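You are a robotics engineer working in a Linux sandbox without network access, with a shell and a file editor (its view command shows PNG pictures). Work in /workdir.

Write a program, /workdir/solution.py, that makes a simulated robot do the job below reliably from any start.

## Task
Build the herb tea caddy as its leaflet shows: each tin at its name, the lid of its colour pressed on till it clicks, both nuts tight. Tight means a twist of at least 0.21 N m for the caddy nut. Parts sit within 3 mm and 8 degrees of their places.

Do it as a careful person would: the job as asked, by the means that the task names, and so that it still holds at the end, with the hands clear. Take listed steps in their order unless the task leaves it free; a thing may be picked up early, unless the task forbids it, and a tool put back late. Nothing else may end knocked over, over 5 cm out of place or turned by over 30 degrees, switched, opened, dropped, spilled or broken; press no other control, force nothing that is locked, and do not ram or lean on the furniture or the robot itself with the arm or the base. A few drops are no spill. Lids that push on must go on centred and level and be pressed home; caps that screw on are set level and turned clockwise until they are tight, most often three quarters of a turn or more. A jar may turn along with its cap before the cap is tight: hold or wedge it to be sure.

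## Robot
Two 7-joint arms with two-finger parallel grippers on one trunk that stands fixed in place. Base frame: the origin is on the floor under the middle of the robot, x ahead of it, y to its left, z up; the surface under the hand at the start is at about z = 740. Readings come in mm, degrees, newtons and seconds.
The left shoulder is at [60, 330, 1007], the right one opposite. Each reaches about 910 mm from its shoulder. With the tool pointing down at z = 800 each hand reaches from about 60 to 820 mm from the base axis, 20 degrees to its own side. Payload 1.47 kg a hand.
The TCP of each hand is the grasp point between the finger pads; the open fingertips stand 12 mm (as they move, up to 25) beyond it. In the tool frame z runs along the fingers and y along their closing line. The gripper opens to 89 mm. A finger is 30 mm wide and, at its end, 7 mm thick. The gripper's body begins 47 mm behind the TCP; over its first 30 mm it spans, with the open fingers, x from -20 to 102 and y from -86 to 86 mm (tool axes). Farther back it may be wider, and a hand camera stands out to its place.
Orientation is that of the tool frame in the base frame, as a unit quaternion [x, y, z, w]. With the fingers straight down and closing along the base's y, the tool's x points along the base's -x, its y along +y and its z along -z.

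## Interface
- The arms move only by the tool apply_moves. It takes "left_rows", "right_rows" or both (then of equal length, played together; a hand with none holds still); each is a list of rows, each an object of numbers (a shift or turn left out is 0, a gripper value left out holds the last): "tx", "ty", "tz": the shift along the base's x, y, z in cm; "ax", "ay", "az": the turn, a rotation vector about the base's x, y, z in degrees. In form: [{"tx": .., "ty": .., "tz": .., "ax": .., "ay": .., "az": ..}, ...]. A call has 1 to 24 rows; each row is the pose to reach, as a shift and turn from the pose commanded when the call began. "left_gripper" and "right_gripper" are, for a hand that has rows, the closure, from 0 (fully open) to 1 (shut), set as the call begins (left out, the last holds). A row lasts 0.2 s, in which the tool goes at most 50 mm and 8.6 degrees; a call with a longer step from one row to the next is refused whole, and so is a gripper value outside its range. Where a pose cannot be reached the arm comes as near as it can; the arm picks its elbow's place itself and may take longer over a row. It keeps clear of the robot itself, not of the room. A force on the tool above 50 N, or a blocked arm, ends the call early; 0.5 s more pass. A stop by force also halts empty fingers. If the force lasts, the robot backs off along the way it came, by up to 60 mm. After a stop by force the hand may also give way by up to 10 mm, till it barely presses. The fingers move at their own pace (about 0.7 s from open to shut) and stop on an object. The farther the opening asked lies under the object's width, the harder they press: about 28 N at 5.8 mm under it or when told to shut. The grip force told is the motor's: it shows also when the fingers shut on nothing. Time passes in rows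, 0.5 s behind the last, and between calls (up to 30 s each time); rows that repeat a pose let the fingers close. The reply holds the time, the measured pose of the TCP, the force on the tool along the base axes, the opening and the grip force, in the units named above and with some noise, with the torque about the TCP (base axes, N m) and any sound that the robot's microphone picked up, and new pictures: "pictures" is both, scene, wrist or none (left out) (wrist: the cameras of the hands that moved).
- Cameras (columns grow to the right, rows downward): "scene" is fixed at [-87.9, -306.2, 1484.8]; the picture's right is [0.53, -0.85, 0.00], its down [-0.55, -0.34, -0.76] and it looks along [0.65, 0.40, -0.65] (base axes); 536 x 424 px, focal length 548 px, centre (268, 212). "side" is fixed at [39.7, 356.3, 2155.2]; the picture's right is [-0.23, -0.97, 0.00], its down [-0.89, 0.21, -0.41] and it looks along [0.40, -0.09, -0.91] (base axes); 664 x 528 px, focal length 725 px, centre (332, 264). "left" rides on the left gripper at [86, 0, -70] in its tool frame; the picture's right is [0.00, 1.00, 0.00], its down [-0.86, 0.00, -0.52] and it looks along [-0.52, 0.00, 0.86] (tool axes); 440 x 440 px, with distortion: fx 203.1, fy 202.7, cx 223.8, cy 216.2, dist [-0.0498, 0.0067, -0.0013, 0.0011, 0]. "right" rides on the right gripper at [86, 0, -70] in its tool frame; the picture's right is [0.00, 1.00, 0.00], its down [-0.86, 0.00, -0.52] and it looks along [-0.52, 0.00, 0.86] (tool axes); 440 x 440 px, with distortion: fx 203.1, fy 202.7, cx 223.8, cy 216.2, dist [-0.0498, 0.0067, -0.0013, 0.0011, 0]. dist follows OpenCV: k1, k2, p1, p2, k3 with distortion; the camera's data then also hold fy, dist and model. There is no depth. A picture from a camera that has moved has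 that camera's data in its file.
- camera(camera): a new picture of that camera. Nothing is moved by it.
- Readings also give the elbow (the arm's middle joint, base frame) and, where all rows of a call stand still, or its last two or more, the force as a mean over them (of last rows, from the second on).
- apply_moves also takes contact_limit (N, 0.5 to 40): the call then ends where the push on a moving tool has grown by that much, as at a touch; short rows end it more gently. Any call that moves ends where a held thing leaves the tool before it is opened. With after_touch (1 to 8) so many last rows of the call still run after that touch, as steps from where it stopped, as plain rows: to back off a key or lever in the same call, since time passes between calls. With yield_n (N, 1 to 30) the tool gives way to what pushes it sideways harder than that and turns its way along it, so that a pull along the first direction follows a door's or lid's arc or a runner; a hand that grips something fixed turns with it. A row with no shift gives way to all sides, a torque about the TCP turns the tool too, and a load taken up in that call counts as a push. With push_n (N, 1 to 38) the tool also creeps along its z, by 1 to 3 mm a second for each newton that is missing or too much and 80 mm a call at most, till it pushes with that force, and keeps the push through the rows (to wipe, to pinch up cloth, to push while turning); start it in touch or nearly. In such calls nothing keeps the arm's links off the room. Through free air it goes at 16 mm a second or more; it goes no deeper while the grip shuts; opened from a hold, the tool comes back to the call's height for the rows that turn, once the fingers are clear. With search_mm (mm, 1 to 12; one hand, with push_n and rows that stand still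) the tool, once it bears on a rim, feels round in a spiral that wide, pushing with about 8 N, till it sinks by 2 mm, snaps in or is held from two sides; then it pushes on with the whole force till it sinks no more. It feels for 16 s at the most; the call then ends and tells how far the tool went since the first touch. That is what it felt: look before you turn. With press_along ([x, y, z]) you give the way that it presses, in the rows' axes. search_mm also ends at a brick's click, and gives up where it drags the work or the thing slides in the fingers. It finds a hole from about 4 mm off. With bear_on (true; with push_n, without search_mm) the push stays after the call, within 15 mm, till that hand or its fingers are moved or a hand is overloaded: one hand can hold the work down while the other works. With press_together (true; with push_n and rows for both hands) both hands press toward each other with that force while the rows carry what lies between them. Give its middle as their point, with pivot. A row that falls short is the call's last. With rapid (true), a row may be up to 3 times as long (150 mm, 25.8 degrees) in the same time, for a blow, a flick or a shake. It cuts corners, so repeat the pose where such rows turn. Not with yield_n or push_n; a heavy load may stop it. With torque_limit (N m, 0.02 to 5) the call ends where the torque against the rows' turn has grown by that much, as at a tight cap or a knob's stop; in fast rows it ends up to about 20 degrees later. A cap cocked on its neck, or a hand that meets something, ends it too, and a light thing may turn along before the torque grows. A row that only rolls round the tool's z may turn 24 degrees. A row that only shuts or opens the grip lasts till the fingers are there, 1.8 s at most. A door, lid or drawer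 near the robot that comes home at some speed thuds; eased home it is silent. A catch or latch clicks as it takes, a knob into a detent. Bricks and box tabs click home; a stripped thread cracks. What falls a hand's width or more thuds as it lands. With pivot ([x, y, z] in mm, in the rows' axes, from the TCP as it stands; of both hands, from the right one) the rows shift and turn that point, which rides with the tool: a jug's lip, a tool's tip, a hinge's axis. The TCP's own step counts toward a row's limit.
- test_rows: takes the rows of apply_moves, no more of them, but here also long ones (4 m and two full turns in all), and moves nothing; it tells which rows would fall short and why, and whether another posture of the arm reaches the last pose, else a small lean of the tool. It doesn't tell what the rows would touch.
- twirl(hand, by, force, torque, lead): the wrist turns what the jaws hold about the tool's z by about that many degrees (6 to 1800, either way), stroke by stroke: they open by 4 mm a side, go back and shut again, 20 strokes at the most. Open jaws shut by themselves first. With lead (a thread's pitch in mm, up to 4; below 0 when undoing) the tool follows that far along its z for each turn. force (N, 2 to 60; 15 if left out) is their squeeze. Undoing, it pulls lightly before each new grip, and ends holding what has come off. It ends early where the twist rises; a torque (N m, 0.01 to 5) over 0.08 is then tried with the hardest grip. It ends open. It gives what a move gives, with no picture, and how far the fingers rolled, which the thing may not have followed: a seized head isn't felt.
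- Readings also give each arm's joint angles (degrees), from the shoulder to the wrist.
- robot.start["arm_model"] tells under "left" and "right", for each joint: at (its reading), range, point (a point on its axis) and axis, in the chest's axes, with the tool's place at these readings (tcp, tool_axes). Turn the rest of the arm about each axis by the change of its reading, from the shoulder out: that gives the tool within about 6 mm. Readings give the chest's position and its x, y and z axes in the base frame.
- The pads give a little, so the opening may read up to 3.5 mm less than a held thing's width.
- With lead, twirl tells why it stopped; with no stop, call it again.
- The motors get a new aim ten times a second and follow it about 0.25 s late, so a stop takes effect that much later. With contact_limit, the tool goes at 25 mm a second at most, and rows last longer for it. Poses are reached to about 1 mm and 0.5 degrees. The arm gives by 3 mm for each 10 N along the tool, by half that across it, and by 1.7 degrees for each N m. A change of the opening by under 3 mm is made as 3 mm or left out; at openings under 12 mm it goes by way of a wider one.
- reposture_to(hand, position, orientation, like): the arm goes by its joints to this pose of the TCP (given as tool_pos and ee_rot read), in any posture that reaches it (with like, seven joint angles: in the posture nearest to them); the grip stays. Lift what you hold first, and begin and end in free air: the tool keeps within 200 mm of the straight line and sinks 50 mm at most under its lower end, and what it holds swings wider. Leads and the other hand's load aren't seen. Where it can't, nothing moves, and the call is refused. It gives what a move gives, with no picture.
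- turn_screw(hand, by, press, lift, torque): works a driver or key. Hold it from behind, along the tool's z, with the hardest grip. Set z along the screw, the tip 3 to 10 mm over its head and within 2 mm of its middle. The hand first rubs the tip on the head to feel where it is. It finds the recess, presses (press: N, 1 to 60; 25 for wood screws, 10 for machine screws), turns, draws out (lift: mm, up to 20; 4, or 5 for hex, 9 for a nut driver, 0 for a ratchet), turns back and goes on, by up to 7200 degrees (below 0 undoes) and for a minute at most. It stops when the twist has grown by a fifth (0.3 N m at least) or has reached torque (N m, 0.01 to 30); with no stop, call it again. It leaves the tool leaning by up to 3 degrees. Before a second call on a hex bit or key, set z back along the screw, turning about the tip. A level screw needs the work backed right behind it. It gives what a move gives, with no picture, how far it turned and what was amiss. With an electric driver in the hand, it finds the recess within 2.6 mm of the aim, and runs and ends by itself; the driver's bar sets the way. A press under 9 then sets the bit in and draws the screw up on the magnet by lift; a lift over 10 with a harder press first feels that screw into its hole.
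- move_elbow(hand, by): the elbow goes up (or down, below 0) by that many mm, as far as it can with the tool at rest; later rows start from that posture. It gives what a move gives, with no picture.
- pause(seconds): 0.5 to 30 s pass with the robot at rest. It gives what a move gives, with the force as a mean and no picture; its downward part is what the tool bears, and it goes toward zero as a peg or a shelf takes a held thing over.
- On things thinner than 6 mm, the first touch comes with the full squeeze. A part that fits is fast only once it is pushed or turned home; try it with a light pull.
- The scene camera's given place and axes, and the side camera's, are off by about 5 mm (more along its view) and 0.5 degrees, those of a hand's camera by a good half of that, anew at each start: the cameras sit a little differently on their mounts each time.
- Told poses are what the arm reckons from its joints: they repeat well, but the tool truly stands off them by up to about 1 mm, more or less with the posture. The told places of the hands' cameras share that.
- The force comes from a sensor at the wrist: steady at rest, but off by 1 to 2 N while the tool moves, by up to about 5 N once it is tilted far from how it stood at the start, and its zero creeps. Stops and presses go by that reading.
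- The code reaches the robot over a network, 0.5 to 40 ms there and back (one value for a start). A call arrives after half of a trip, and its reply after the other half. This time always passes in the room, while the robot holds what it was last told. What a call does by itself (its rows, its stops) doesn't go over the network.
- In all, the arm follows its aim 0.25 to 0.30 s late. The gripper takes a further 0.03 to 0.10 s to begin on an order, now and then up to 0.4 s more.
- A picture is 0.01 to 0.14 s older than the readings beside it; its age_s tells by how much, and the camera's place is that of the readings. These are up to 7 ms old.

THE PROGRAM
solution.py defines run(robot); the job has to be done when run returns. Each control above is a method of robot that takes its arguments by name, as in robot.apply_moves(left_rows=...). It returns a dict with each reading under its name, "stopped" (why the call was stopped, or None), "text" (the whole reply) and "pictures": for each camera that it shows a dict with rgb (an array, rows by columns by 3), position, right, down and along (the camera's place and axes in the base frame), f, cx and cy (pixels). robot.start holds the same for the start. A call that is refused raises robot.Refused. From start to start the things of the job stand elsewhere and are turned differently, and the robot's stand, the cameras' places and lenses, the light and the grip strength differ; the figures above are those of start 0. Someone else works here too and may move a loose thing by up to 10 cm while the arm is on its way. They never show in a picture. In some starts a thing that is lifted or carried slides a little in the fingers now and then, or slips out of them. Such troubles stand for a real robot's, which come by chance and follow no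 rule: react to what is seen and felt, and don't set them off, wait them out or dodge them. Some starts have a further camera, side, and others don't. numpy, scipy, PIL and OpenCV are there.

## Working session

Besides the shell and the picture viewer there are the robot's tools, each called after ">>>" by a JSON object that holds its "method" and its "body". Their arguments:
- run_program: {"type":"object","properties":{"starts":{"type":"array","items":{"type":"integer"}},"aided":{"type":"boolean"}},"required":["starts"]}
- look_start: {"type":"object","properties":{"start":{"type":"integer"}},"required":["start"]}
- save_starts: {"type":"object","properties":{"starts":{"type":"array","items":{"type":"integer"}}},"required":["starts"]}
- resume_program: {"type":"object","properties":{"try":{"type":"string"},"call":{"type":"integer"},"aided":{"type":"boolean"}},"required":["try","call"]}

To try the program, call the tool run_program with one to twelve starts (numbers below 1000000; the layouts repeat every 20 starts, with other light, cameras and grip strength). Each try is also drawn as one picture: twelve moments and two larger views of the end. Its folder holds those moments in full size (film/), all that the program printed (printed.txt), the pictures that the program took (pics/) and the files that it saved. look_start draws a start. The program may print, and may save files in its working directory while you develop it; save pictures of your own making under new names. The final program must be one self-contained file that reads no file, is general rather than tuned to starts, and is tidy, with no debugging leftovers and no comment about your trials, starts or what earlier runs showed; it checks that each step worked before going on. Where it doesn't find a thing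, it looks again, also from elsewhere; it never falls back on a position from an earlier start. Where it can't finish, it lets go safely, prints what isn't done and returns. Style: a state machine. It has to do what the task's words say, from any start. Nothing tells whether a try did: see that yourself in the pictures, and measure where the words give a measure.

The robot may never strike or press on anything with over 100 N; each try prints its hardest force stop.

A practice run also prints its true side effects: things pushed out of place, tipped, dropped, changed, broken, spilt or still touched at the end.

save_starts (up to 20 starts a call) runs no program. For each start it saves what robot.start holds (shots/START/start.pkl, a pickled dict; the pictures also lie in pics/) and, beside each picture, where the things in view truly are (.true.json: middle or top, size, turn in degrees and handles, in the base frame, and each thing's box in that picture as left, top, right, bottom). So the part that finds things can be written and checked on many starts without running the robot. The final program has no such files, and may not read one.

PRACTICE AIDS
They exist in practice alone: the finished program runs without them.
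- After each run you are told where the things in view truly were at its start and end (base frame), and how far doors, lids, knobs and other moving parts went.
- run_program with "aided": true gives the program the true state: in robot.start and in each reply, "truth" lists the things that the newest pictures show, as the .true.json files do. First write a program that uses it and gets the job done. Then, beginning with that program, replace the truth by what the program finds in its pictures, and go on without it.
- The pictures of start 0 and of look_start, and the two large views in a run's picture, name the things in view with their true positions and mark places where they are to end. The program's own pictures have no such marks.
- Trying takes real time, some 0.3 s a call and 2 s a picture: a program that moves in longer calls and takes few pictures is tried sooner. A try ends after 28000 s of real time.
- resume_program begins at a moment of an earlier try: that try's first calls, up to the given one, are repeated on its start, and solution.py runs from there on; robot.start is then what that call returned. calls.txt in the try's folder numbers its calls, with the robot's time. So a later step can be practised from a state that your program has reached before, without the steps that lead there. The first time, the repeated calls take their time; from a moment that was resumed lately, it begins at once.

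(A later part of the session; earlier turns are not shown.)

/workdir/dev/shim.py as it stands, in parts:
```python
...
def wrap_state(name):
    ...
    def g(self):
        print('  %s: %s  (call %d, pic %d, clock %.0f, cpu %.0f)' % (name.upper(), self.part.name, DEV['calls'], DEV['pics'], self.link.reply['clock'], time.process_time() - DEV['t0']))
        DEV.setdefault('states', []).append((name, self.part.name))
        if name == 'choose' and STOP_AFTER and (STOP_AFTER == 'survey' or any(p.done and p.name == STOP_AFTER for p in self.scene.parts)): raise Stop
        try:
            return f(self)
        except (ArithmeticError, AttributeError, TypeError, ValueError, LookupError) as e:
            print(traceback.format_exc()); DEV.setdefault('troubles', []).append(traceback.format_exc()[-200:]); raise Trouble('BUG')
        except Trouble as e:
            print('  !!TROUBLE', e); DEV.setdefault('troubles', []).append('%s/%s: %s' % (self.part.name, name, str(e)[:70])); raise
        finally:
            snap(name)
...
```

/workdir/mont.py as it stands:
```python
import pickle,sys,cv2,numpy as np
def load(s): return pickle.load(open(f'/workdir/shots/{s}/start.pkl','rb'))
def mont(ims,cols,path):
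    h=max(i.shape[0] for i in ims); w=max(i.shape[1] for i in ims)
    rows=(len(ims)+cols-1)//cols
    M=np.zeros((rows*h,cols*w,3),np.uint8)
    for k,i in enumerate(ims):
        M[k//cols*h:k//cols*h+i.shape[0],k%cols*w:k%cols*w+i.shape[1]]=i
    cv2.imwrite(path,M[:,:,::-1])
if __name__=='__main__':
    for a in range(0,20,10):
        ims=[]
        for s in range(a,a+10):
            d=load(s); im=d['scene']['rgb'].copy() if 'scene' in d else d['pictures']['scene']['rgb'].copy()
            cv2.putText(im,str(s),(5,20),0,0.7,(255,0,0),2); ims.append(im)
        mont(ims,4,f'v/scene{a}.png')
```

```bash
cd /workdir; sed -n 301,600p src/p6_job.py; cat build.py; cat lg
```

```text
                part.views = part.views + [self.look_at(part.middle, 120, twist)]
            self.travel(tool.shifted(-tool.z * APPROACH), plan.gap)
            view = self.arm.look()
            if not self.sight(view):
                raise Lost("it is not where it was")
            if doubtful and not self.other.held and (part.shape.round or part.tilt > 45):
                self.scene.try_flipped(part, part.views[-2:] or [view])
            if part.pose.apart(before) < 5 and self.arm.reaches(part.pose @ plan.grip):
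                return self.pick
        raise Lost("it does not show clearly")

    def pick(self):
        """Go down round the part, look once more, shut the fingers and lift."""
        arm, part, plan = self.arm, self.part, self.plan
        tool = part.pose @ plan.grip
        way = [tool.shifted(-tool.z * back) for back in (APPROACH, 55, 40, 40)]
        arm.play(arm.path(arm.aim, way[0]) + way[1:], free=True)
        if arm.feel(tool, 4, 4) and arm.feel(tool, 4) and norm(arm.pose.p - tool.p) > 2:
            part.shunned.append(tool)
            raise Trouble("the fingers met something on the way down")
        if not self.sight(arm.look()):
            raise Lost("it is not between the fingers")
        tool = part.pose @ plan.grip
        if norm(tool.p - arm.pose.p) > 1.5:
            arm.feel(Pose(tool.p, arm.aim.R), 4)
        hold = centred(part, arm.pose.inverse() @ part.pose)
        arm.grip(0)
        if abs(arm.gap - plan.grip.width) > 3:
            part.shunned.append(tool)
            raise Lost(f"the fingers shut to {arm.gap:.0f} mm")
        arm.held, arm.hold, arm.width = part, hold, plan.grip.width
        part.seat, part.views = None, []
        if self.other.held:
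            return self.take_over
        arm.withdraw(UP, APPROACH)
        return self.carry

    def carry(self):
        """Settle where the held part goes next."""
        if self.arm.hold.z[2] > -0.5:
            return self.hold_out
        return self.aim if self.plan.spot or self.arm is self.left else self.set_aside

    def hold_out(self):
        """Measure how the part sits in the fingers, and hold its top toward the other hand."""
        arm, part = self.arm, self.part
        view = arm.look()
        askew = [part.pose.turned(rot(view.tool.x * s * 12), part.middle) for s in SIGNS if not part.shape.round]
        self.scene.refit(part, [view], HELD_ASKEW if askew else part.handling.held, askew, view.tool.R, enough=1.0)
        arm.hold = view.tool.inverse() @ part.pose
        self.travel(self.planner.meeting(arm, part))
        return self.locate

    def take_over(self):
        """Both hands hold the part. The one that brought it lets go."""
        taker, self.arm = self.arm, self.other
        self.let_go(self.arm.gap + 16, APPROACH)
        self.use(taker)
        return self.carry

    def aim(self):
        """Hold the part over its place and measure how it sits in the fingers."""
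        arm, part, scene = self.arm, self.part, self.scene
        hover = UP * (APPROACH if self.plan.spot else part.handling.hover)
        for _ in range(4):
            if not self.plan.spot:
                self.turn = self.planner.setting(arm, part, arm.hold, scene.target(part))[1]
                if self.turn is None:
                    return self.set_aside
            goal = self.goal()
            self.travel(goal.shifted(hover))
            view = arm.look()
            slid = [part.pose.shifted(-UP * d) for d in (3, 6, 9) if part.shape.round]
            scene.refit(part, [view], part.handling.held, slid, view.tool.R, enough=1.0)
            arm.hold = view.tool.inverse() @ part.pose
            if not self.plan.spot:
                if not self.follow_box(view):
                    continue
                if part.tin and scene.refit(part.tin, [view], SLIDING):
                    part.tin.seat = scene.box.pose.inverse() @ part.tin.pose
            if self.goal().apart(goal) < 5:
                return self.set_down if self.plan.spot else self.insert
        raise Trouble("it does not come to rest over its place")

    def set_aside(self):
        """Choose a spot for a part that cannot be put in as it is held."""
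        self.plan.spot = self.planner.spot(self.arm, self.part, self.arm.hold)[1]
        if not self.plan.spot:
            raise Trouble("there is no room to set it down")
        return self.aim

    def set_down(self):
        """Set the part on its spot and let go."""
        arm, part, goal = self.arm, self.part, self.goal()
        arm.move(goal.shifted(UP * 25))
        for _ in range(3):
            if not arm.feel(goal.shifted(-UP * 12), 3) or arm.pose.p[2] < goal.p[2] + 5:
                break
        else:
            part.shunned.append(self.plan.spot)
            raise Trouble("something is in the way on the spot")
        self.let_go(self.plan.gap, APPROACH)
        part.pose = self.plan.spot
        if not self.sight(arm.look()):
            raise Lost("it does not stand where it was set down")
        return self.locate

    def insert(self):
        """Lower the part into its place, feeling round where it bears on an edge."""
        arm, way, goal = self.arm, self.part.handling, self.goal()
        arm.play([goal.shifted(UP * (way.hover - down)) for down in (0, 6, 12, 12)], free=True)
        for _ in range(5):
            arm.feel(goal.shifted(-UP * 4), way.touch, 2.0)
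            if arm.pose.p[2] < goal.p[2] + way.short:
                return self.start_nut if way is NUT else self.release
            if not self.feel_round(goal):
                break
            goal = arm.pose.at_height(goal.p[2])
        raise Trouble("it does not go in")

    def release(self):
        """Let go of the part in its place."""
        part = self.part
        self.take_seat()
        divider = part.handling in (LONG_DIVIDER, CROSS_DIVIDER)
        self.let_go(part.shape.width + part.handling.release, 35 if divider else APPROACH)
        return self.tamp if divider else self.verify

    def tamp(self):
        """Push the divider down till it is flush with the rim."""
        arm, part = self.arm, self.part
        tool = self.fingertips_over(part.pose.p)
        for limit in (4, 8, 15):
            arm.feel(tool.shifted(-UP * 8), limit)
            proud = arm.pose.p[2] - tool.p[2]
            if proud < 2:
                arm.withdraw(UP, APPROACH - 10)
                return self.verify
        part.pose = part.pose.shifted(UP * proud)
        raise Trouble("it does not go down")

    def verify(self):
        """See that the part sits in its place."""
        scene, part = self.scene, self.part
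        self.arm.grip(FULL_GAP)
        views = [self.arm.look()]
        if not (self.follow_box(views[0]) and scene.refit(part, views, SEATED)):
            views = [self.look_at(part.pose.p, 100, twist) for twist in (100, 260)]
            if not (self.follow_box(views[-1]) and scene.refit(part, views, SEATED)):
                raise Trouble("it does not show in its place")
        part.seat, part.views = scene.box.pose.inverse() @ part.pose, []
        if norm((part.pose.p - scene.target(part).p) * LEVEL) > (5 if part.handling is TIN else 2.5):
            raise Trouble("it sits off its place")
        if part.tin:
            return self.press
        if part.handling is TIN and self.off_centre(part):
            return self.centre
        part.done = True
        return self.choose

    def centre(self):
        """Take a tin that stands off the middle of its cell by its top or its lid, and slide it there."""
        arm, part = self.arm, self.part
        tool = self.straddle()
        arm.grip(0)
        arm.feel(tool.shifted((self.scene.box.pose.out(part.place.p) - part.pose.p) * LEVEL), 3, 1.0)
        for moved in filter(None, (part, part.tin)):
            moved.seat = moved.place.at_height(moved.seat.p[2])
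        self.scene.carry_along()
        self.let_go(part.shape.width + part.handling.release, APPROACH)
        return self.inspect if part.tin else self.verify

    def press(self):
        """Press the lid home with the shut fingertips."""
        arm, lid = self.arm, self.part
        tool = self.fingertips_over(self.scene.target(lid).p)
        arm.feel(tool.shifted(-UP * 6), 4)
        if abs(arm.pose.p[2] - tool.p[2]) > 3:
            raise Trouble("it does not lie level on its tin")
        snapped = False
        while not snapped and arm.load[2] < HARDEST_PRESS - 2 and arm.pose.p[2] > tool.p[2] - 5:
            arm.play([arm.aim.shifted(-UP * min(2.5, (HARDEST_PRESS - arm.load[2]) / 4))] * 2)
            snapped = "snap" in self.link.reply["text"]
        arm.move(tool.shifted(UP * 40))
        if not snapped:
            raise Trouble("it does not click")
        lid.seat = lid.seat.at_height(lid.place.p[2] + LID_HOME - LID_SET)
        lid.done = True
        return self.choose

    def inspect(self):
        """Before the handle covers them, see that all tins stand in the middle of their cells."""
        self.use(self.left)
        scene = self.scene
        views = [self.look_at(scene.box.pose.p, 150, twist) for twist in (100, 260)]
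        if not self.follow_box(views[-1]):
            return self.choose
        scene.track_box(views)
        for lid in scene.of_kind(LID):
            if scene.refit(lid, views, SEATED):
                lid.seat = scene.box.pose.inverse() @ lid.pose
        for self.part in filter(self.off_centre, scene.of_kind(LID)):
            return self.centre
        self.inspected = True
        return self.choose

    def start_nut(self):
        """Catch the thread by a first turn under a light push."""
        arm, nut = self.arm, self.part
        start = arm.aim
        tool = Pose(nut.pose.p, downward(heading(-start.x)))
        self.take_seat()
        arm.held = None
        arm.bear_down([start.turned(spin(a), tool.p) for a in np.linspace(0, -STROKE, 7)], 4)
        self.middle = tool.at_height((nut.pose @ top_grip(nut, 0)).p[2])
        return self.tighten

    def regain(self):
        """Go back to a nut that already sits on its stud."""
        self.use(self.left)
        self.middle = self.straddle()
        return self.tighten

    def tighten(self):
        """Screw the nut down in short strokes that keep the fingers clear of the handle."""
        arm, nut = self.arm, self.part

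        def sweep(last, dip, gap, **options):
            first = wrap(heading(arm.aim.x) - heading(self.middle.x))
            turns = np.linspace(first, last, 1 + math.ceil(abs(last - first) / 19 + 0.01))
            poses = [self.middle.turned(spin(a)).shifted(-UP * dip) for a in turns]
            return arm.play([arm.aim] + poses, gap, **options)

        for _ in range(MOST_STROKES):
            sweep(STROKE, 0, nut.shape.width + nut.handling.release, free=True)
            unloaded = arm.reading("wrist_torque")[2]
            stopped = sweep(-STROKE, 1.0, 0, torque_limit=TIGHT)
            if arm.gap < nut.shape.width - 3:
                nut.seat = None
                raise Trouble("it is not on its stud")
            if arm.gap > nut.shape.width + 3:
                raise Trouble("the fingers meet the handle")
            if stopped or arm.reading("wrist_torque")[2] - unloaded > 0.15:
                sweep(STROKE / 2, 0, nut.shape.width + nut.handling.release, free=True)
                if arm.wrench(TIGHT):
                    return self.release
            else:
                self.middle = self.middle.shifted(0.4 * axis_offset(arm.pose.p - arm.aim.p, self.middle))
        raise Trouble("it does not get tight")

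    def recover(self):
        """Get the hands clear after a trouble and go back to a state that looks afresh."""
        part = self.part
        if not self.surveyed:
            return self.survey
        for arm in (self.left, self.right):
            if arm.held and abs(arm.gap - arm.width) > 4:
                arm.held, self.lost = None, True
        if not self.arm.held:
            self.back_off()
            if self.scene.hands or self.other.held:
                self.use(self.other)
        arm = self.arm
        if arm.held:
            arm.move(arm.drawn_in(arm.aim.shifted(UP * max(0, TABLE + 90 - part.bottom))))
            self.plan.spot = None
            return self.carry if part.troubles % 2 or arm.hold.z[2] > -0.5 else self.set_aside
        if not (part.done or part.handling is NUT):
            part.seat = None
        return self.search if self.lost or not part.pose else self.choose

    def give_up(self):
        """Put down what a hand holds and leave."""
        if self.other.held:
            self.back_off()
            self.use(self.other)
        arm = self.arm
        if arm.held:
            places, yaws, rooms = self.planner.free_ground(arm.held)
            near = np.linalg.norm((places - arm.shoulder) * LEVEL, axis=1) < 660
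            best = np.argmax(rooms - 1000 * ~near)
            tool = arm.posed(arm.pose.p, -UP, 180)
            part = arm.held.at(tool @ arm.hold)
            tool = tool.shifted(places[best] - part.middle * LEVEL - UP * part.bottom)
            self.travel(tool.shifted(UP * APPROACH))
            arm.feel(tool.shifted(-UP * 15), 4)
        self.let_go(min(FULL_GAP, arm.gap + 12), APPROACH)
        return self.finish

    def finish(self):
        self.park()


def run(robot):
    job = Job(robot)
    job.run(job.survey)
import os,sys,glob,re
src=''.join(open(f).read() for f in sorted(glob.glob('/workdir/src/p[0-9]_*.py')))
if len(sys.argv)>1 and sys.argv[1]=='final':
    open('/workdir/solution.py','w').write(src)
else:
    states=re.findall(r'\n    def (\w+)\(self\):',src[src.index('-- states\n'):])
    stop=sys.argv[1] if len(sys.argv)>1 else None
    open('/workdir/solution.py','w').write(src+f'\nSTOP_AFTER={stop!r}\nSTATES={states!r}\nORACLE={int(os.environ.get("ORACLE",0))}\nEXTRA={int(os.environ.get("EXTRA",0))}\nDROP={os.environ.get("DROP","")!r}\nONLY={os.environ.get("ONLY","")!r}\n'+open('/workdir/dev/shim.py').read())
compile(open('/workdir/solution.py').read(),'s','exec'); print(len(src.split('\n')),'lines')
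#!/bin/bash
# lg RUN PATTERN [N] [occurrence]
f=$(ls -d /workdir/runs/$1*|head -1)/printed.txt
grep -v '^ *$' $f | sed -e "s/'contact_limit': /cl/; s/'[a-z]*_gripper': /gr/; s/stopped in row/row/; s/(left hand): //; s/(right hand): //; s/^ *//; s/(call.*clock/(t/; s/, cpu.*)/)/" | cut -c1-${W:-200} | awk -v p="$2" -v k=${4:-1} '$0~p{c++} c>=k' | head -${3:-40}
```

```bash
cd /workdir; for r in 032_start69 032_start40 032_start45; do echo == $r; grep -E 'TROUBLE|DROPPING' runs/$r/printed.txt | cut -c1-110 | awk '{printf "%s | ", $0} END{print ""}' | sed 's/  */ /g; s/!!TROUBLE //g; s/| DROPPING/\n DROP/g; s/dropped |//g' | cut -c1-420; done
```

```text
== 032_start69
 DROPPING long divider [585.0 341.1 885.2|90.3/43.8] | dropped 
 DROP first cross divider [666.8 314.7 884.9|88.2/14.4] | dropped 
 DROP second cross divider [619.4 295.4 886.0|72.6/25.7] |  the fingers met something on the way down 
 DROP pink tin [707.4 -102.7 907.1|-149.4/19.1] |  there is no way to take it | there is no way to take it | there is no way to take it | there is no way to take it | the fingers met something on the way down 
 DROP green tin [756.4 -197.0 904.3|-142.5/42.0] | dropped 
 DROP yellow tin [736.0 -293.7 903.1|-177.1/46.6] | dropped 
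 DROP orange tin [660.1 -68.4 909.3|121.8/18.9] | dropped 
 DROP purple tin [651.4 -182.1 904.8|-122.4/37.7] | dropped 
 DROP blue tin [648.5 -262.1 905.4|-179.3/30.4] | dropped 
 DROP green lid [548.6 -58.0 863.8|92.0/34.8] |  it sits off its place 
 DROP yellow lid [537.6 -221.0 866.1|-104.4/36.2] |  it does not go in 
 DROP orange lid [602.1 -70.5 864.3|126.6/30.5] |  it does not click | it sits off its place | it sits off its place | it sits off its place 
 DROP purple lid [576.3 -143.3 864.2|-157.6/37.8] |  it does not show clearly | it does not show clearly | it does not show clearly | it does not show clearly | it does not show clearly 
 DROP blue lid [584.5 -252.6 853.5|-137.2/23.3] |  it does not go in | it does not go in | it does not go in 
 DROP handle [759.9 339.8 928.6|87.3/40.2] |  there is no way to take it | there is no way to take it | it does not show clearly | it does not show clearly | it does not show clearly 
 DROP first nut [557.6 273.5 863.0|-165.1/30.4] |  the left arm fell short | reposture_to was refused: it found no way there; nothing moved 
 DROP second nut [545.5 344.5 863.7|-156.7/38.6] |  it is not on its stud | the fingers shut to 17 mm | there is no way to take it | it is not on its stud | the fingers shut to 5 mm | 
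== 032_start40
 DROPPING long divider [554.2 414.0 885.4|73.7/44.1] |  the fingers met something on the way down | the fingers met something on the way down | the fingers met something on the way down 
 DROP first cross divider [627.3 457.2 887.1|89.7/28.0] |  the left arm fell short | the right arm fell short 
 DROP second cross divider [621.6 547.4 885.1|83.0/30.4] | dropped 
 DROP pink tin [658.0 90.9 908.6|157.9/36.9] | dropped 
 DROP green tin [715.4 -59.4 900.8|174.8/31.6] | dropped 
 DROP yellow tin [598.1 -188.6 905.6|-158.1/35.2] | dropped 
 DROP orange tin [615.6 115.4 908.0|160.9/27.6] | dropped 
 DROP purple tin [595.1 40.3 907.7|145.4/17.6] | dropped 
 DROP blue tin [585.4 -132.1 893.2|-138.5/52.8] | dropped 
 DROP pink lid [534.6 87.5 863.2|-163.6/27.0] | dropped 
 DROP green lid [539.5 20.5 862.3|103.7/6.8] |  it is not to be seen | it is not to be seen | it is not to be seen | it is not to be seen | it is not to be seen 
 DROP yellow lid [544.4 -128.5 857.6|159.5/13.1] |  it does not go in | it does not go in | it does not go in | it does not lie level on its tin | it sits off its place 
 DROP orange lid [571.7 96.7 861.9|176.3/11.1] |  the left arm fell short 
 DROP purple lid [561.8 47.1 864.6|71.6/44.0] |  it does not show clearly | there is no way to take it | the left arm fell short 
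 DROP blue lid [432.0 -52.7 863.0|82.8/39.5] |  it is not to be seen | it is not to be seen | it is not to be seen | it is not to be seen 
 DROP handle [680.6 471.5 925.2|61.9/18.3] | dropped 
 DROP first nut [535.0 505.3 862.3|-169.8/21.4] | dropped 
 DROP second nut [542.8 423.4 864.8|-177.6/40.7] |  there is no way to take it | there is no way to take it | there is no way to take it | there is no way to take it | there is no way to take it | 
== 032_start45
 DROPPING long divider [543.7 473.4 885.7|95.0/45.0] | dropped 
 DROP first cross divider [598.5 518.2 884.4|86.5/18.8] |  the fingers met something on the way down | the fingers met something on the way down | the fingers met something on the way down 
 DROP second cross divider [617.4 360.5 885.9|79.6/29.4] |  it does not go in | it does not go in | it does not go in | it does not go in | it does not go in 
 DROP pink tin [623.8 68.4 909.7|153.5/35.4] | dropped 
 DROP green tin [597.0 -13.3 906.8|-152.1/18.1] | dropped 
 DROP yellow tin [660.3 -104.8 844.6|58.8/113.6] |  there is no way to take it | there is no way to take it | there is no way to take it | there is no way to take it | there is no way to take it 
 DROP orange tin [590.9 107.7 907.4|164.3/37.4] | dropped 
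 DROP purple tin [621.6 -58.8 909.2|151.9/34.6] | dropped 
 DROP blue tin [627.7 -125.0 907.1|-95.1/19.6] | dropped 
 DROP pink lid [537.2 68.4 862.6|175.4/20.1] | dropped 
 DROP green lid [548.0 -1.1 866.0|148.5/51.1] |  there is no way to take it | there is no way to take it | there is no way to take it | it does not go in | it does not go in 
 DROP orange lid [542.4 27.6 865.1|164.8/47.4] |  it is not where it was 
 DROP purple lid [539.0 -76.4 862.9|-128.5/24.4] | dropped 
 DROP blue lid [559.1 -176.4 863.3|167.0/25.8] |  there is no way to take it 
 DROP handle [658.0 398.0 932.3|73.0/49.4] |  it does not show clearly | there is no way to take it | it does not show clearly | there is no way to take it | there is no way to take it 
 DROP first nut [548.6 487.1 865.0|-150.2/43.7] | dropped 
 DROP second nut [537.0 394.7 863.8|-160.1/30.9] |  it does not show clearly | the fingers met something on the way down | the fingers met something on the way down | the fingers met something on the way down | it is not between the fingers | 
```

```bash
cd /workdir; cat dev/off.py dev/show.py dev/f1.py dev/sub.py | head -220
```

```text
import pickle,sys,time,glob,numpy as np
sys.path.insert(0,'/workdir')
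from mont import mont
for f in sorted(glob.glob('/workdir/src/p[1-5]_*.py')): exec(compile(open(f).read(),f,'exec'))
np.set_printoptions(suppress=True,precision=1,linewidth=170)
TRUTH=pickle.load(open('/workdir/truth.pkl','rb'))
NAMES={'herb caddy box':'box','long divider':'long divider','cross divider':'cross divider','chamomile tin':'yellow tin','mint tin':'green tin','horchata tin':'pink tin','aniseed tin':'blue tin','guayusa tin':'purple tin','verbena tin':'orange tin','caddy handle':'handle'}
def myname(n): return NAMES.get(n,n.replace('tin lid','lid'))
def loadviews(run):
    S=pickle.load(open(f'/workdir/runs/{run}/shots.pkl','rb')); cams={}; V=[]
    for p in S:
        if 'tool' not in p: continue
        T=Pose(*p['tool'])
        if p['cam'] not in cams: cams[p['cam']]=Camera(p,T); cams[p['cam']].take_balance([q['rgb'] for q in S if q['cam']==p['cam']]); cams[p['cam']].name=p['cam']
        v=View(cams[p['cam']],p,p['gap']); v.tag=p['tag']; V.append(v)
    return V,cams
def overlay(v,things,sc=2,others=None,fingers=False):
    im=cv2.resize(v.rgb,None,fx=sc,fy=sc,interpolation=cv2.INTER_CUBIC)
    for t in things:
        m=visible_marks(t,v,[o for o in (things if others is None else others) if o is not t])
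        for u in (v.project(m[:,:3])+.5)*sc-.5: cv2.circle(im,(int(u[0]*16),int(u[1]*16)),14,(255,0,0),-1,cv2.LINE_AA,4)
    if fingers:
        c=cv2.resize(v.open_pixels([]),None,fx=sc,fy=sc); im[(c>.3)&(c<.7)]=(0,255,255)
    return im
def shape_of(n):
    k=n.split()
    if k[-1]=='lid': return lid_shape(k[0])
    if k[-1]=='tin': return tin_shape(k[0])
    return dict(box=box_shape,leaflet=leaflet_shape,handle=handle_shape,nut=nut_shape,long=lambda:divider_shape(89.5,(-30,30)),cross=lambda:divider_shape(59.5,()),mat=lambda:mat_shape(160,139))[k[0]]()
def found(s): return [Thing(n,shape_of(n),Pose(p,R)) for n,p,R in pickle.load(open(f'/workdir/dev/found{s}.pkl','rb'))]
def survey(s): return loadviews(glob.glob(f'/workdir/runs/01[67]_start{s}')[0].split('/')[-1])
def crop(v,things,p,size=300,sc=4,others=None):
    u=v.project(np.array([p],float))[0]; M=np.array([[sc,0,size/2-sc*u[0]],[0,sc,size/2-sc*u[1]]])
    im=cv2.warpAffine(v.rgb,M,(size,size),flags=cv2.INTER_CUBIC)
    for t in things:
        m=visible_marks(t,v,[o for o in (things if others is None else others) if o is not t])
        for w in v.project(m[:,:3])@M[:,:2].T+M[:,2]: cv2.circle(im,(int(w[0]*16),int(w[1]*16)),16,(255,0,0),-1,cv2.LINE_AA,4)
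    return im
class Log:
    def __init__(s,run):
        run=glob.glob(f'/workdir/runs/{run}*')[0]; s.run=run; s.start=int(run.split('start')[-1])
        s.L=pickle.load(open(run+'/log.pkl','rb')); s.snaps=[e for e in s.L if e['kind']=='snap']; s.refits=[e for e in s.L if e['kind']=='refit']
        s.cams={}
        st=pickle.load(open('/workdir/shots/0/start.pkl','rb'))
        for n,c in s.snaps[-1]['cams'].items():
            cam=Camera(dict(st['pictures'][n],f=c['focal'][0],fy=c['focal'][1],cx=c['centre'][0],cy=c['centre'][1],dist=c['dist']),Pose())
            cam.mount,cam.balance,cam.name=Pose(*c['mount']),c['balance'],n; s.cams[n]=cam
        s.raw={e['index']:e for e in s.L if e['kind']=='view'}; s.V={}
    def view(s,i):
        if i not in s.V:
            e=s.raw[i]; cam=s.cams[e['arm']]; P=Pose(*e['tool'])
            if 'offset' in e: P=P@Pose(e['offset']).inverse()@Pose(s.snaps[-1]['cams'][e['arm']]['offset'])
            s.V[i]=View(cam,cv2.imdecode(e['rgb'],1),P,gripper_solids(e["gap"])[:9]); s.V[i].index=i; s.V[i].gap=e['gap']; s.V[i].truth=e.get('truth')
        return s.V[i]
    def survey(s):
        n=[e for e in s.snaps if e['tag']=='survey'][0]['pics']
        return [s.view(i) for i in sorted(s.raw) if i<=n]
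    def scene(s,pic=None,tag=None,last=True):
        E=[e for e in s.snaps if (pic is None or e['pics']==pic) and (tag is None or e['tag']==tag)]
        e=E[-1 if last else 0]; sc=Scene(); mats=list(sc.mats)
        for n,p,R in e['things']:
            t=mats.pop(0) if n=='mat' else [t for t in (sc.box,sc.leaflet,*sc.parts) if t.name==n][0]
            t.pose=Pose(p,R)
        return sc
def ps(P): return '[%.1f %.1f %.1f|%.0f/%.0f]' % (*P.p, heading(P.x), angle(P.z, UP)) if P else None
def true_of(v,name,near):
    n=name.replace('first ','').replace('second ',''); E=[e for e in (v['truth'] if isinstance(v,dict) else v.truth) or [] if myname(e['name'])==n]
    return min(E,key=lambda e:norm(e['centre']-near)) if E else None
R22=['022_start%d'%s for s in (42,45,49,53,54,57)]
# show.py RUN 46 47:name ...   overlay of the last snapshot at each view, beside the plain picture
exec(open('/workdir/dev/off.py').read())
import os
L=Log(sys.argv[1]); ims=[]; S=int(os.environ.get('S',330)); Z=float(os.environ.get('Z',2.2))
for a in sys.argv[2:]:
    i=int(a.split(':')[0]); v=L.view(i)
    E=[e for e in L.snaps if e['pics']==i and e['tag'].startswith('refit')] or [e for e in L.snaps if e['pics']>=i][:1]
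    sc=L.scene(pic=E[-1]['pics'],tag=E[-1]['tag']); T=sc.others()
    name=a.split(':')[1].replace('_',' ') if ':' in a else L.raw[i]['state'][1]
    t=[t for t in T if t.name==name]; c=t[0].pose.p-t[0].pose.z*min(12,t[0].shape.height/2) if t else v.tool.p
    im=crop(v,T,c,S,Z); cv2.putText(im,str(i),(4,16),0,0.55,(255,255,0),2)
    ims+= [im] if os.environ.get('NOPLAIN') else [im,crop(v,[],c,S,Z)]
mont(ims,min(len(ims),int(os.environ.get('C',4))),'/tmp/a.png')
exec(open('/workdir/dev/off.py').read())
def fake_arm(name,cam):
    a=Arm.__new__(Arm); a.name,a.side=name,1 if name=='left' else -1; a.shoulder=np.array([60,330*a.side,1007.]); a.held=None; a.camera=cam; return a
def setup(run,pic):
    L=Log(run); sc=L.scene(pic=pic); first=L.scene(tag='survey')
    sc.stands=[Thing("stands", stands_shape(p.shape.solids[0].half[0]), p.pose) for p in first.parts[:3]]
    return L,sc,Planner(sc,fake_arm('left',L.cams['left']),fake_arm('right',L.cams['right']))
def show(pl,part):
    t=time.time(); p=pl.plan(part); tool=part.pose@p.grip
    print('plan',p.arm.name,ps(tool),'grip',ps(p.grip),'w',p.grip.width,'gap',p.gap,'cost %.0f'%p.cost,'spot',ps(p.spot),'%.1fs'%(time.time()-t)); return p
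def chain(pl,part):
    p=show(pl,part); a=p.arm; hold=centred(part,p.grip.inverse())
    if hold.z[2]>-0.5:
        t=time.time(); a.held,a.hold,a.width=part,hold,p.grip.width
        g=pl.meeting(a,part); part.pose=g@hold; print(' give',g.p,'z',g.z*10,'x',g.x*10,'tw %.0f'%a.twist(g),'%.1fs'%(time.time()-t))
        pl.scene.hands=[hand(g,a.width)]; q=show(pl,part); T=part.pose@q.grip; print(' take z',T.z*10,'x',T.x*10,'tw %.0f'%q.arm.twist(T))
        a.held=None; pl.scene.hands=[]
        if q.arm is pl.helper: t=time.time(); c,s=pl.spot(q.arm,part,centred(part,q.grip.inverse())); print(' spot',c,ps(s),'%.1fs'%(time.time()-t))
if __name__=='__main__':
  for run,pic,name,ids in (('029_start60',19,'long divider',(17,18,19)),('029_start62',91,'purple tin',(89,90,91)),('029_start62',36,'pink tin',(34,35,36))):
    L,sc,pl=setup(run,pic); part=[p for p in sc.parts if p.name==name][0]; c=part.middle; part.pose=None; part.troubles=1
    V=[L.view(i) for i in ids]; t=time.time()
    sc.find(part,V,(c[:2]-230,c[:2]+230),True); print(name,ps(part.pose),part.middle,'%.2f %.2f'%evidence(part,V,sc.others(part)),'%.1fs'%(time.time()-t),true_of(V[-1],name,c))
    sc.settle(part); print(' settled',part.middle)
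    chain(pl,part)
def sub(f,a,b):
    f=[g for g in __import__('glob').glob('/workdir/src/p*.py')+['/workdir/dev/shim.py'] if f in g][0]
    s=open(f).read(); assert s.count(a)==1,(f,s.count(a),a); open(f,'w').write(s.replace(a,b))
```

```bash
cd /workdir; python build.py
```

```text
2018 lines
```

>>> {"method": "run_program", "body": {"starts": [81,83,85,87,91], "aided": true}}

```text
start 81: the program ran to its end; ended at 1369 s after 778 calls; force stops 0; side effects: none; picture: runs/033_start81/film.png
truly, at the start (base frame, mm): herb caddy box middle [559.0, 239.0, 774.0], turned -166.0 degrees; long divider middle [537.0, 510.0, 767.0], turned -88.0 degrees; cross divider middle [615.0, 585.0, 767.0], turned -88.0 degrees; cross divider middle [620.0, 441.0, 767.0], turned -88.0 degrees; chamomile tin middle [730.0, -195.0, 779.0], turned -49.0 degrees; mint tin middle [783.0, -93.0, 770.0], turned 167.0 degrees; horchata tin middle [688.0, -40.0, 779.0], turned -163.0 degrees; aniseed tin middle [642.0, -215.0, 779.0], turned -60.0 degrees; guayusa tin middle [623.0, -100.0, 779.0], turned -90.0 degrees; verbena tin middle [623.0, -18.0, 779.0], turned -90.0 degrees; caddy handle middle [702.0, 517.0, 790.0], turned -88.0 degrees; yellow tin lid middle [465.0, -243.0, 753.0], turned -74.0 degrees; green tin lid middle [465.0, -100.0, 756.0], turned -90.0 degrees; pink tin lid middle [465.0, -18.0, 756.0], turned -90.0 degrees; blue tin lid middle [544.0, -257.0, 747.0], turned 5.0 degrees; purple tin lid middle [543.0, -100.0, 756.0], turned -90.0 degrees
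truly, at the end (base frame, mm): herb caddy box middle [558.0, 241.0, 774.0], turned -166.0 degrees; long divider middle [558.0, 241.0, 770.0], turned -166.0 degrees; cross divider middle [528.0, 234.0, 770.0], turned 104.0 degrees; cross divider middle [587.0, 248.0, 770.0], turned 104.0 degrees; chamomile tin middle [624.0, 226.0, 782.0], turned 24.0 degrees; mint tin middle [566.0, 211.0, 782.0], turned -135.0 degrees; horchata tin middle [508.0, 197.0, 782.0], turned -150.0 degrees; aniseed tin middle [610.0, 284.0, 782.0], turned -35.0 degrees; guayusa tin middle [547.0, 270.0, 782.0], turned 13.0 degrees; verbena tin middle [492.0, 256.0, 782.0], turned -136.0 degrees; caddy handle middle [558.0, 241.0, 831.0], turned -166.0 degrees; yellow tin lid middle [624.0, 226.0, 811.0], turned 12.0 degrees; green tin lid middle [566.0, 211.0, 811.0], turned -46.0 degrees; pink tin lid middle [508.0, 197.0, 811.0], turned -17.0 degrees; blue tin lid middle [610.0, 284.0, 811.0], turned 80.0 degrees; purple tin lid middle [547.0, 270.0, 811.0], turned 75.0 degrees
                                                                                                                                                                                                                                                                                                                                                                                                                                                                                                                                                                                                                                                                                                                                                                                                                                                                                                                                                                                                                                                                                                                                                                                                                                                                                                                                                                         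                                                                                                                                                                                                                                                                                                                                                                                                                                                                                                                                                                                                                                                                                                                                                                                                                                                                             
J [175.6  63.9 118.2 161.4  60.8  97.2 140.6] rss 390 MB
SUMMARY calls 778 pics 132 clock 1369 cpu 121 searches 0; skipped None; miss None; not done []; troubles ['blue lid/verify: it sits off its place', 'purple lid/centre: the fingers met something on the way down', 'purple lid/centre: the fingers met something on the way down']

start 83: the program ran to its end; ended at 383 s after 227 calls; force stops 0; side effects: caddy tin0 is still touched; picture: runs/033_start83/film.png
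truly, at the start (base frame, mm): herb caddy box middle [557.0, 243.0, 774.0], turned 169.0 degrees; long divider middle [530.0, 509.0, 767.0], turned -91.0 degrees; cross divider middle [611.0, 580.0, 767.0], turned -91.0 degrees; cross divider middle [609.0, 436.0, 767.0], turned -91.0 degrees; chamomile tin middle [767.0, -189.0, 774.0], turned -6.0 degrees; mint tin middle [762.0, -96.0, 775.0], turned -127.0 degrees; horchata tin middle [728.0, 16.0, 779.0], turned 92.0 degrees; aniseed tin middle [623.0, -160.0, 779.0], turned 176.0 degrees; guayusa tin middle [623.0, -100.0, 779.0], turned -90.0 degrees; verbena tin middle [623.0, -18.0, 779.0], turned -90.0 degrees; caddy handle middle [722.0, 578.0, 781.0], turned 114.0 degrees; yellow tin lid middle [410.0, -222.0, 752.0], turned 58.0 degrees; green tin lid middle [465.0, -131.0, 756.0], turned 22.0 degrees; pink tin lid middle [465.0, -18.0, 756.0], turned -90.0 degrees; blue tin lid middle [546.0, -226.0, 756.0], turned 155.0 degrees; purple tin lid middle [543.0, -100.0, 756.0], turned -90.0 degrees
truly, at the end (base frame, mm): herb caddy box middle [557.0, 243.0, 774.0], turned 169.0 degrees; long divider middle [557.0, 243.0, 770.0], turned 169.0 degrees; cross divider middle [528.0, 249.0, 770.0], turned -101.0 degrees; cross divider middle [587.0, 237.0, 770.0], turned -101.0 degrees; chamomile tin middle [733.0, -197.0, 1002.0], turned -7.0 degrees; mint tin middle [552.0, 214.0, 782.0], turned -79.0 degrees; horchata tin middle [494.0, 225.0, 782.0], turned 137.0 degrees; aniseed tin middle [623.0, -160.0, 779.0], turned 176.0 degrees; guayusa tin middle [623.0, -100.0, 779.0], turned -90.0 degrees; verbena tin middle [623.0, -18.0, 779.0], turned -90.0 degrees; caddy handle middle [722.0, 578.0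, 781.0], turned 114.0 degrees; yellow tin lid middle [410.0, -222.0, 752.0], turned 58.0 degrees; green tin lid middle [465.0, -131.0, 756.0], turned 22.0 degrees; pink tin lid middle [465.0, -18.0, 756.0], turned -90.0 degrees; blue tin lid middle [546.0, -226.0, 756.0], turned 155.0 degrees; purple tin lid middle [543.0, -100.0, 756.0], turned -90.0 degrees
                                                                                                                                                                                                                                                                                                                                                                                                                                                                                                                                                                                                                                                                                                                                                                                                                                                                                                                                                                                                                                                                                                                                                                                                                                                                                                                       
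J [176.4  75.7 132.1 161.2  72.5 103.5 117.3] rss 369 MB
SUMMARY calls 227 pics 52 clock 383 cpu 95 searches 2; skipped None; miss None; not done ['yellow tin', 'orange tin', 'purple tin']; troubles ['first cross divider/pick: the first cross divider left the fingers', 'pink tin/pick: the pink tin left the fingers', 'yellow tin/aim: reposture_to was refused: it found no way there; nothing moved', 'yellow tin/aim: reposture_to was refused: it found no way there; nothing moved', 'yellow tin/aim: reposture_to was refused: it found no way there; nothing moved', 'yellow tin/aim: reposture_to was refused: it found no way there; nothing moved', 'yellow tin/aim: reposture_to was refused: it found no way there; nothing moved', 'yellow tin/aim: reposture_to was refused: it found no way there; nothing moved', 'yellow tin/aim: reposture_to was refused: it found no way there; nothing moved', 'yellow tin/aim: reposture_to was refused: it found no way there; nothing moved', 'yellow tin/aim: reposture_to was refused: it found no way there; nothing moved', 'yellow tin/give_up: reposture_to was refused: it found no way there; nothing moved', 'yellow tin/give_up: reposture_to was refused: it found no way there; nothing moved']

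start 85: the program ran to its end; ended at 1168 s after 645 calls; force stops 0; side effects: none; picture: runs/033_start85/film.png
truly, at the start (base frame, mm): herb caddy box middle [575.0, 186.0, 774.0], turned 153.0 degrees; long divider middle [533.0, 510.0, 767.0], turned -90.0 degrees; cross divider middle [613.0, 581.0, 767.0], turned -90.0 degrees; cross divider middle [612.0, 437.0, 767.0], turned -90.0 degrees; chamomile tin middle [786.0, -178.0, 763.0], turned -84.0 degrees; mint tin middle [737.0, -103.0, 779.0], turned -134.0 degrees; horchata tin middle [705.0, -18.0, 779.0], turned -90.0 degrees; aniseed tin middle [623.0, -213.0, 779.0], turned -91.0 degrees; guayusa tin middle [623.0, -100.0, 779.0], turned -90.0 degrees; verbena tin middle [638.0, -5.0, 779.0], turned -60.0 degrees; caddy handle middle [698.0, 509.0, 790.0], turned -90.0 degrees; yellow tin lid middle [425.0, -243.0, 752.0], turned -64.0 degrees; green tin lid middle [465.0, -100.0, 756.0], turned -90.0 degrees; pink tin lid middle [465.0, -18.0, 756.0], turned -90.0 degrees; blue tin lid middle [553.0, -218.0, 756.0], turned -104.0 degrees; purple tin lid middle [543.0, -100.0, 756.0], turned -90.0 degrees
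truly, at the end (base frame, mm): herb caddy box middle [575.0, 187.0, 774.0], turned 154.0 degrees; long divider middle [576.0, 187.0, 770.0], turned 154.0 degrees; cross divider middle [549.0, 201.0, 770.0], turned -116.0 degrees; cross divider middle [602.0, 174.0, 770.0], turned -116.0 degrees; chamomile tin middle [617.0, 134.0, 782.0], turned -20.0 degrees; mint tin middle [563.0, 160.0, 782.0], turned -86.0 degrees; horchata tin middle [507.0, 187.0, 782.0], turned -56.0 degrees; aniseed tin middle [643.0, 188.0, 782.0], turned -26.0 degrees; guayusa tin middle [590.0, 214.0, 782.0], turned -116.0 degrees; verbena tin middle [534.0, 241.0, 782.0], turned 19.0 degrees; caddy handle middle [576.0, 188.0, 831.0], turned 154.0 degrees; yellow tin lid middle [617.0, 134.0, 811.0], turned 30.0 degrees; green tin lid middle [563.0, 160.0, 811.0], turned -161.0 degrees; pink tin lid middle [507.0, 187.0, 811.0], turned -86.0 degrees; blue tin lid middle [643.0, 188.0, 811.0], turned -57.0 degrees; purple tin lid middle [590.0, 214.0, 811.0], turned -145.0 degrees
                                                                                                                                                                                                                                                                                                                                                                                                                                                                                                                                                                                                                                                                                                                                                                                                                                                                                                                                                                                                                                                                                                                                                                                                                                                                                                                                                                       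                                                                                                                                                                                                                                                                                                                                                                                                                                                                                                                                                                                                                                                                                                                                                                                                                                                                                                                                                                                                                                                     
J [153.3  79.1 152.6 160.1 101.4  97.4 115.1] rss 395 MB
SUMMARY calls 645 pics 104 clock 1168 cpu 116 searches 0; skipped None; miss None; not done []; troubles None

start 87: the program ran to its end; ended at 1267 s after 700 calls; force stops 0; side effects: none; picture: runs/033_start87/film.png
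truly, at the start (base frame, mm): herb caddy box middle [623.0, 293.0, 774.0], turned -89.0 degrees; long divider middle [586.0, 608.0, 767.0], turned -93.0 degrees; cross divider middle [669.0, 676.0, 767.0], turned -93.0 degrees; cross divider middle [663.0, 532.0, 767.0], turned -93.0 degrees; chamomile tin middle [757.0, -92.0, 779.0], turned 96.0 degrees; mint tin middle [818.0, 3.0, 770.0], turned 63.0 degrees; horchata tin middle [775.0, 100.0, 779.0], turned -81.0 degrees; aniseed tin middle [673.0, -82.0, 779.0], turned -90.0 degrees; guayusa tin middle [673.0, 0.0, 779.0], turned -90.0 degrees; verbena tin middle [695.0, 80.0, 779.0], turned 166.0 degrees; caddy handle middle [716.0, 629.0, 790.0], turned 93.0 degrees; yellow tin lid middle [509.0, -71.0, 756.0], turned 160.0 degrees; green tin lid middle [515.0, 0.0, 756.0], turned -90.0 degrees; pink tin lid middle [515.0, 82.0, 756.0], turned -90.0 degrees; blue tin lid middle [551.0, -164.0, 747.0], turned 97.0 degrees; purple tin lid middle [593.0, 0.0, 756.0], turned -90.0 degrees
truly, at the end (base frame, mm): herb caddy box middle [620.0, 292.0, 774.0], turned -89.0 degrees; long divider middle [621.0, 292.0, 770.0], turned 91.0 degrees; cross divider middle [620.0, 322.0, 770.0], turned -179.0 degrees; cross divider middle [621.0, 262.0, 770.0], turned -179.0 degrees; chamomile tin middle [649.0, 354.0, 782.0], turned -144.0 degrees; mint tin middle [651.0, 291.0, 782.0], turned -13.0 degrees; horchata tin middle [652.0, 232.0, 782.0], turned -63.0 degrees; aniseed tin middle [590.0, 351.0, 782.0], turned -104.0 degrees; guayusa tin middle [591.0, 291.0, 782.0], turned -104.0 degrees; verbena tin middle [592.0, 232.0, 782.0], turned -177.0 degrees; caddy handle middle [621.0, 292.0, 831.0], turned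 -89.0 degrees; yellow tin lid middle [649.0, 354.0, 811.0], turned -169.0 degrees; green tin lid middle [651.0, 291.0, 811.0], turned -59.0 degrees; pink tin lid middle [652.0, 232.0, 811.0], turned -118.0 degrees; blue tin lid middle [590.0, 351.0, 811.0], turned -142.0 degrees; purple tin lid middle [591.0, 291.0, 811.0], turned -14.0 degrees
                                                                                                                                                                                                                                                                                                                                                                                                                                                                                                                                                                                                                                                                                                                                                                                                                                                                                                                                                                                                                                                                                                                                                                                                                                                                                                                                                                                                                                                                                                                                                                                                                                                                                                                                                                                                                                                                                                                                                                                                                                                                                                                                    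                                                                                                                                                                                     
J [ 38.4  70.9  36.7 162.3  30.4  87.  118.6] rss 379 MB
SUMMARY calls 700 pics 118 clock 1267 cpu 123 searches 1; skipped None; miss None; not done []; troubles ['pink lid/pick: the fingers met something on the way down', 'pink lid/locate: it is not where it was']

start 91: the program ran to its end; ended at 1297 s after 727 calls; force stops 0; side effects: none; picture: runs/033_start91/film.png
truly, at the start (base frame, mm): herb caddy box middle [609.0, 261.0, 774.0], turned -167.0 degrees; long divider middle [582.0, 571.0, 767.0], turned -92.0 degrees; cross divider middle [664.0, 640.0, 767.0], turned -92.0 degrees; cross divider middle [659.0, 496.0, 767.0], turned -92.0 degrees; chamomile tin middle [793.0, -147.0, 779.0], turned 19.0 degrees; mint tin middle [787.0, -32.0, 779.0], turned -61.0 degrees; horchata tin middle [743.0, 40.0, 779.0], turned 14.0 degrees; aniseed tin middle [679.0, -241.0, 763.0], turned 179.0 degrees; guayusa tin middle [676.0, -52.0, 779.0], turned -89.0 degrees; verbena tin middle [675.0, 30.0, 779.0], turned -89.0 degrees; caddy handle middle [726.0, 590.0, 790.0], turned -99.0 degrees; yellow tin lid middle [520.0, -192.0, 754.0], turned 177.0 degrees; green tin lid middle [518.0, -55.0, 756.0], turned -89.0 degrees; pink tin lid middle [517.0, 27.0, 756.0], turned -89.0 degrees; blue tin lid middle [596.0, -182.0, 756.0], turned -104.0 degrees; purple tin lid middle [596.0, -53.0, 756.0], turned -89.0 degrees
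truly, at the end (base frame, mm): herb caddy box middle [607.0, 263.0, 774.0], turned -167.0 degrees; long divider middle [607.0, 263.0, 770.0], turned -167.0 degrees; cross divider middle [578.0, 256.0, 770.0], turned 103.0 degrees; cross divider middle [637.0, 269.0, 770.0], turned 103.0 degrees; chamomile tin middle [672.0, 247.0, 782.0], turned 78.0 degrees; mint tin middle [616.0, 233.0, 782.0], turned -17.0 degrees; horchata tin middle [556.0, 219.0, 782.0], turned 58.0 degrees; aniseed tin middle [660.0, 305.0, 782.0], turned 106.0 degrees; guayusa tin middle [603.0, 293.0, 782.0], turned -1.0 degrees; verbena tin middle [542.0, 277.0, 782.0], turned -136.0 degrees; caddy handle middle [608.0, 264.0, 831.0], turned -167.0 degrees; yellow tin lid middle [672.0, 247.0, 811.0], turned -79.0 degrees; green tin lid middle [616.0, 233.0, 811.0], turned -45.0 degrees; pink tin lid middle [556.0, 219.0, 811.0], turned -77.0 degrees; blue tin lid middle [660.0, 305.0, 811.0], turned -75.0 degrees; purple tin lid middle [603.0, 293.0, 811.0], turned 1.0 degrees
                                                                                                                                                                                                                                                                                                                                                                                                                                                                                                                                                                                                                                                                                                                                                                                                                                                                                                                                                                                                                                                                                                                                                                                                                                                                                                                                                                           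                                                                                                                                                                                                                                                                                                                                                                                                                                                                                                                                                                                                                                                                                                                                                                                                                                                     
J [ 76.5  69.1  42.8 162.2 128.2  88.2 123.5] rss 398 MB
SUMMARY calls 727 pics 131 clock 1297 cpu 125 searches 0; skipped None; miss None; not done []; troubles ['purple lid/centre: the fingers met something on the way down', 'purple lid/centre: the fingers met something on the way down', 'purple lid/centre: the fingers met something on the way down']
```

```bash
cd /workdir; W=190 ./lg 033_start83 'LOCATE: yellow tin' 32
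```

```text
LOCATE: yellow tin  (t 344)
plan yellow tin right tool [767.8 -189.1 794.1|16.5/5.0] tw185 slack8 pitch16 gap66 spot [554.6 86.8 800.0|-135.0/0.0] 0.3s
#186 l n12  -> [299.2 520.0 1060.4|38.6/0.1] F[0.2, 0.0, 0.0] T0.00 g88.3/0 
#187 r n22 {gr0.0} -> [751.4 -191.2 895.8|106.6/7.9] F[0.3, -0.3, 0.2] T0.04 g88.3/0  J[ 162.  -60. -120.   61.  -52.   74.  -74.]
#189 r n14 {gr0.26} -> [765.4 -194.8 864.0|16.7/5.2] F[0.3, -0.1, 0.2] T0.03 g65.6/0  J[ 173.  -68. -132.   40.  -40.   81.    5.]
refit yellow tin v51(16) ok e0.62 c0.51 d[ 0.2  0.3 -0.2] r[-0.5  0.4  0.1] -> [775.1 -187.5 805.9|2.2/14.2]
true yellow tin d[0.7 1.3 2.9] tilt0(14) yaw0.0 
refit yellow tin v51(1) ok e0.66 c0.62 d[-1.5 -0.5 -0. ] r[ 0.  0. -0.] -> [773.6 -188.1 803.8|2.2/14.2]
true yellow tin d[-0.7  0.7  0.7] tilt0(14) yaw0.0 
PICK: yellow tin  (t 356)
#191 r n4  -> [765.4 -192.6 831.5|16.9/4.3] F[0.4, -0.3, 0.1] T0.03 g65.6/0  J[ 173.  -70. -132.   42.  -42.   78.    6.]
#192 r n11 {cl4} -> [766.1 -189.2 791.9|16.9/4.3] F[0.3, -0.2, 0.2] T0.04 g65.6/0  J[ 173.  -73. -132.   44.  -43.   74.    7.]
refit yellow tin v52(17) ok e0.39 c0.63 d[1.1 0.2 2.3] r[ 0.3 -0.6 -0.1] -> [774.7 -187.9 806.1|2.2/13.6]
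true yellow tin d[0.6 1.1 2.9] tilt-0(14) yaw0.0 
refit yellow tin v52(1) ok e0.78 c0.69 d[-2.2 -1.4  0. ] r[-0.  0.  0.] -> [772.5 -189.3 803.7|2.2/13.6]
true yellow tin d[-1.6 -0.3  0.6] tilt-0(14) yaw0.0 
#194 r n1 {cl4} -> [765.3 -190.2 792.1|16.8/4.5] F[0.1, -0.3, 0.1] T0.03 g65.6/0  J[ 172.  -72. -132.   45.  -43.   74.    7.]
#195 r n2 {gr1.0} -> [765.5 -190.6 792.3|16.8/4.4] F[0.1, -0.2, 0.1] T0.03 g45.9/27  J[ 172.  -72. -132.   44.  -43.   74.    7.]
#196 r n7  -> [765.3 -190.2 861.4|16.8/4.4] F[0.2, -0.3, -0.1] T0.03 g45.9/28  J[ 174.  -69. -130.   38.  -42.   82.    5.]
CARRY: yellow tin  (t 364)
AIM: yellow tin  (t 364)
#197 r n4  -> [763.9 -191.1 900.6|17.0/4.6] F[0.2, -0.1, -0.6] T0.03 g45.9/28 right hand out of reach, approached as far as the arm can: row 2 (row 2: joint 1 at its end (1 is at the shoulde
!!TROUBLE reposture_to was refused: it found no way there; nothing moved
yellow tin: reposture_to was refused: it found no way there; nothing moved
RECOVER: yellow tin  (t 366)
#199 r n2  -> [760.8 -191.2 901.6|16.9/4.7] F[0.4, -0.2, -0.3] T0.03 g45.9/28  J[171. -75. -98.  34. -72.  95.   9.]
CARRY: yellow tin  (t 367)
SET_ASIDE: yellow tin  (t 367)
AIM: yellow tin  (t 367)
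#200 r n3  -> [759.0 -191.8 931.1|16.5/4.7] F[0.1, -0.3, 0.2] T0.04 g45.9/28 right hand out of reach, approached as far as the arm can: row 1 (row 1: joint 1 at its end (1 is at the shoulder
!!TROUBLE reposture_to was refused: it found no way there; nothing moved
yellow tin: reposture_to was refused: it found no way there; nothing moved
```

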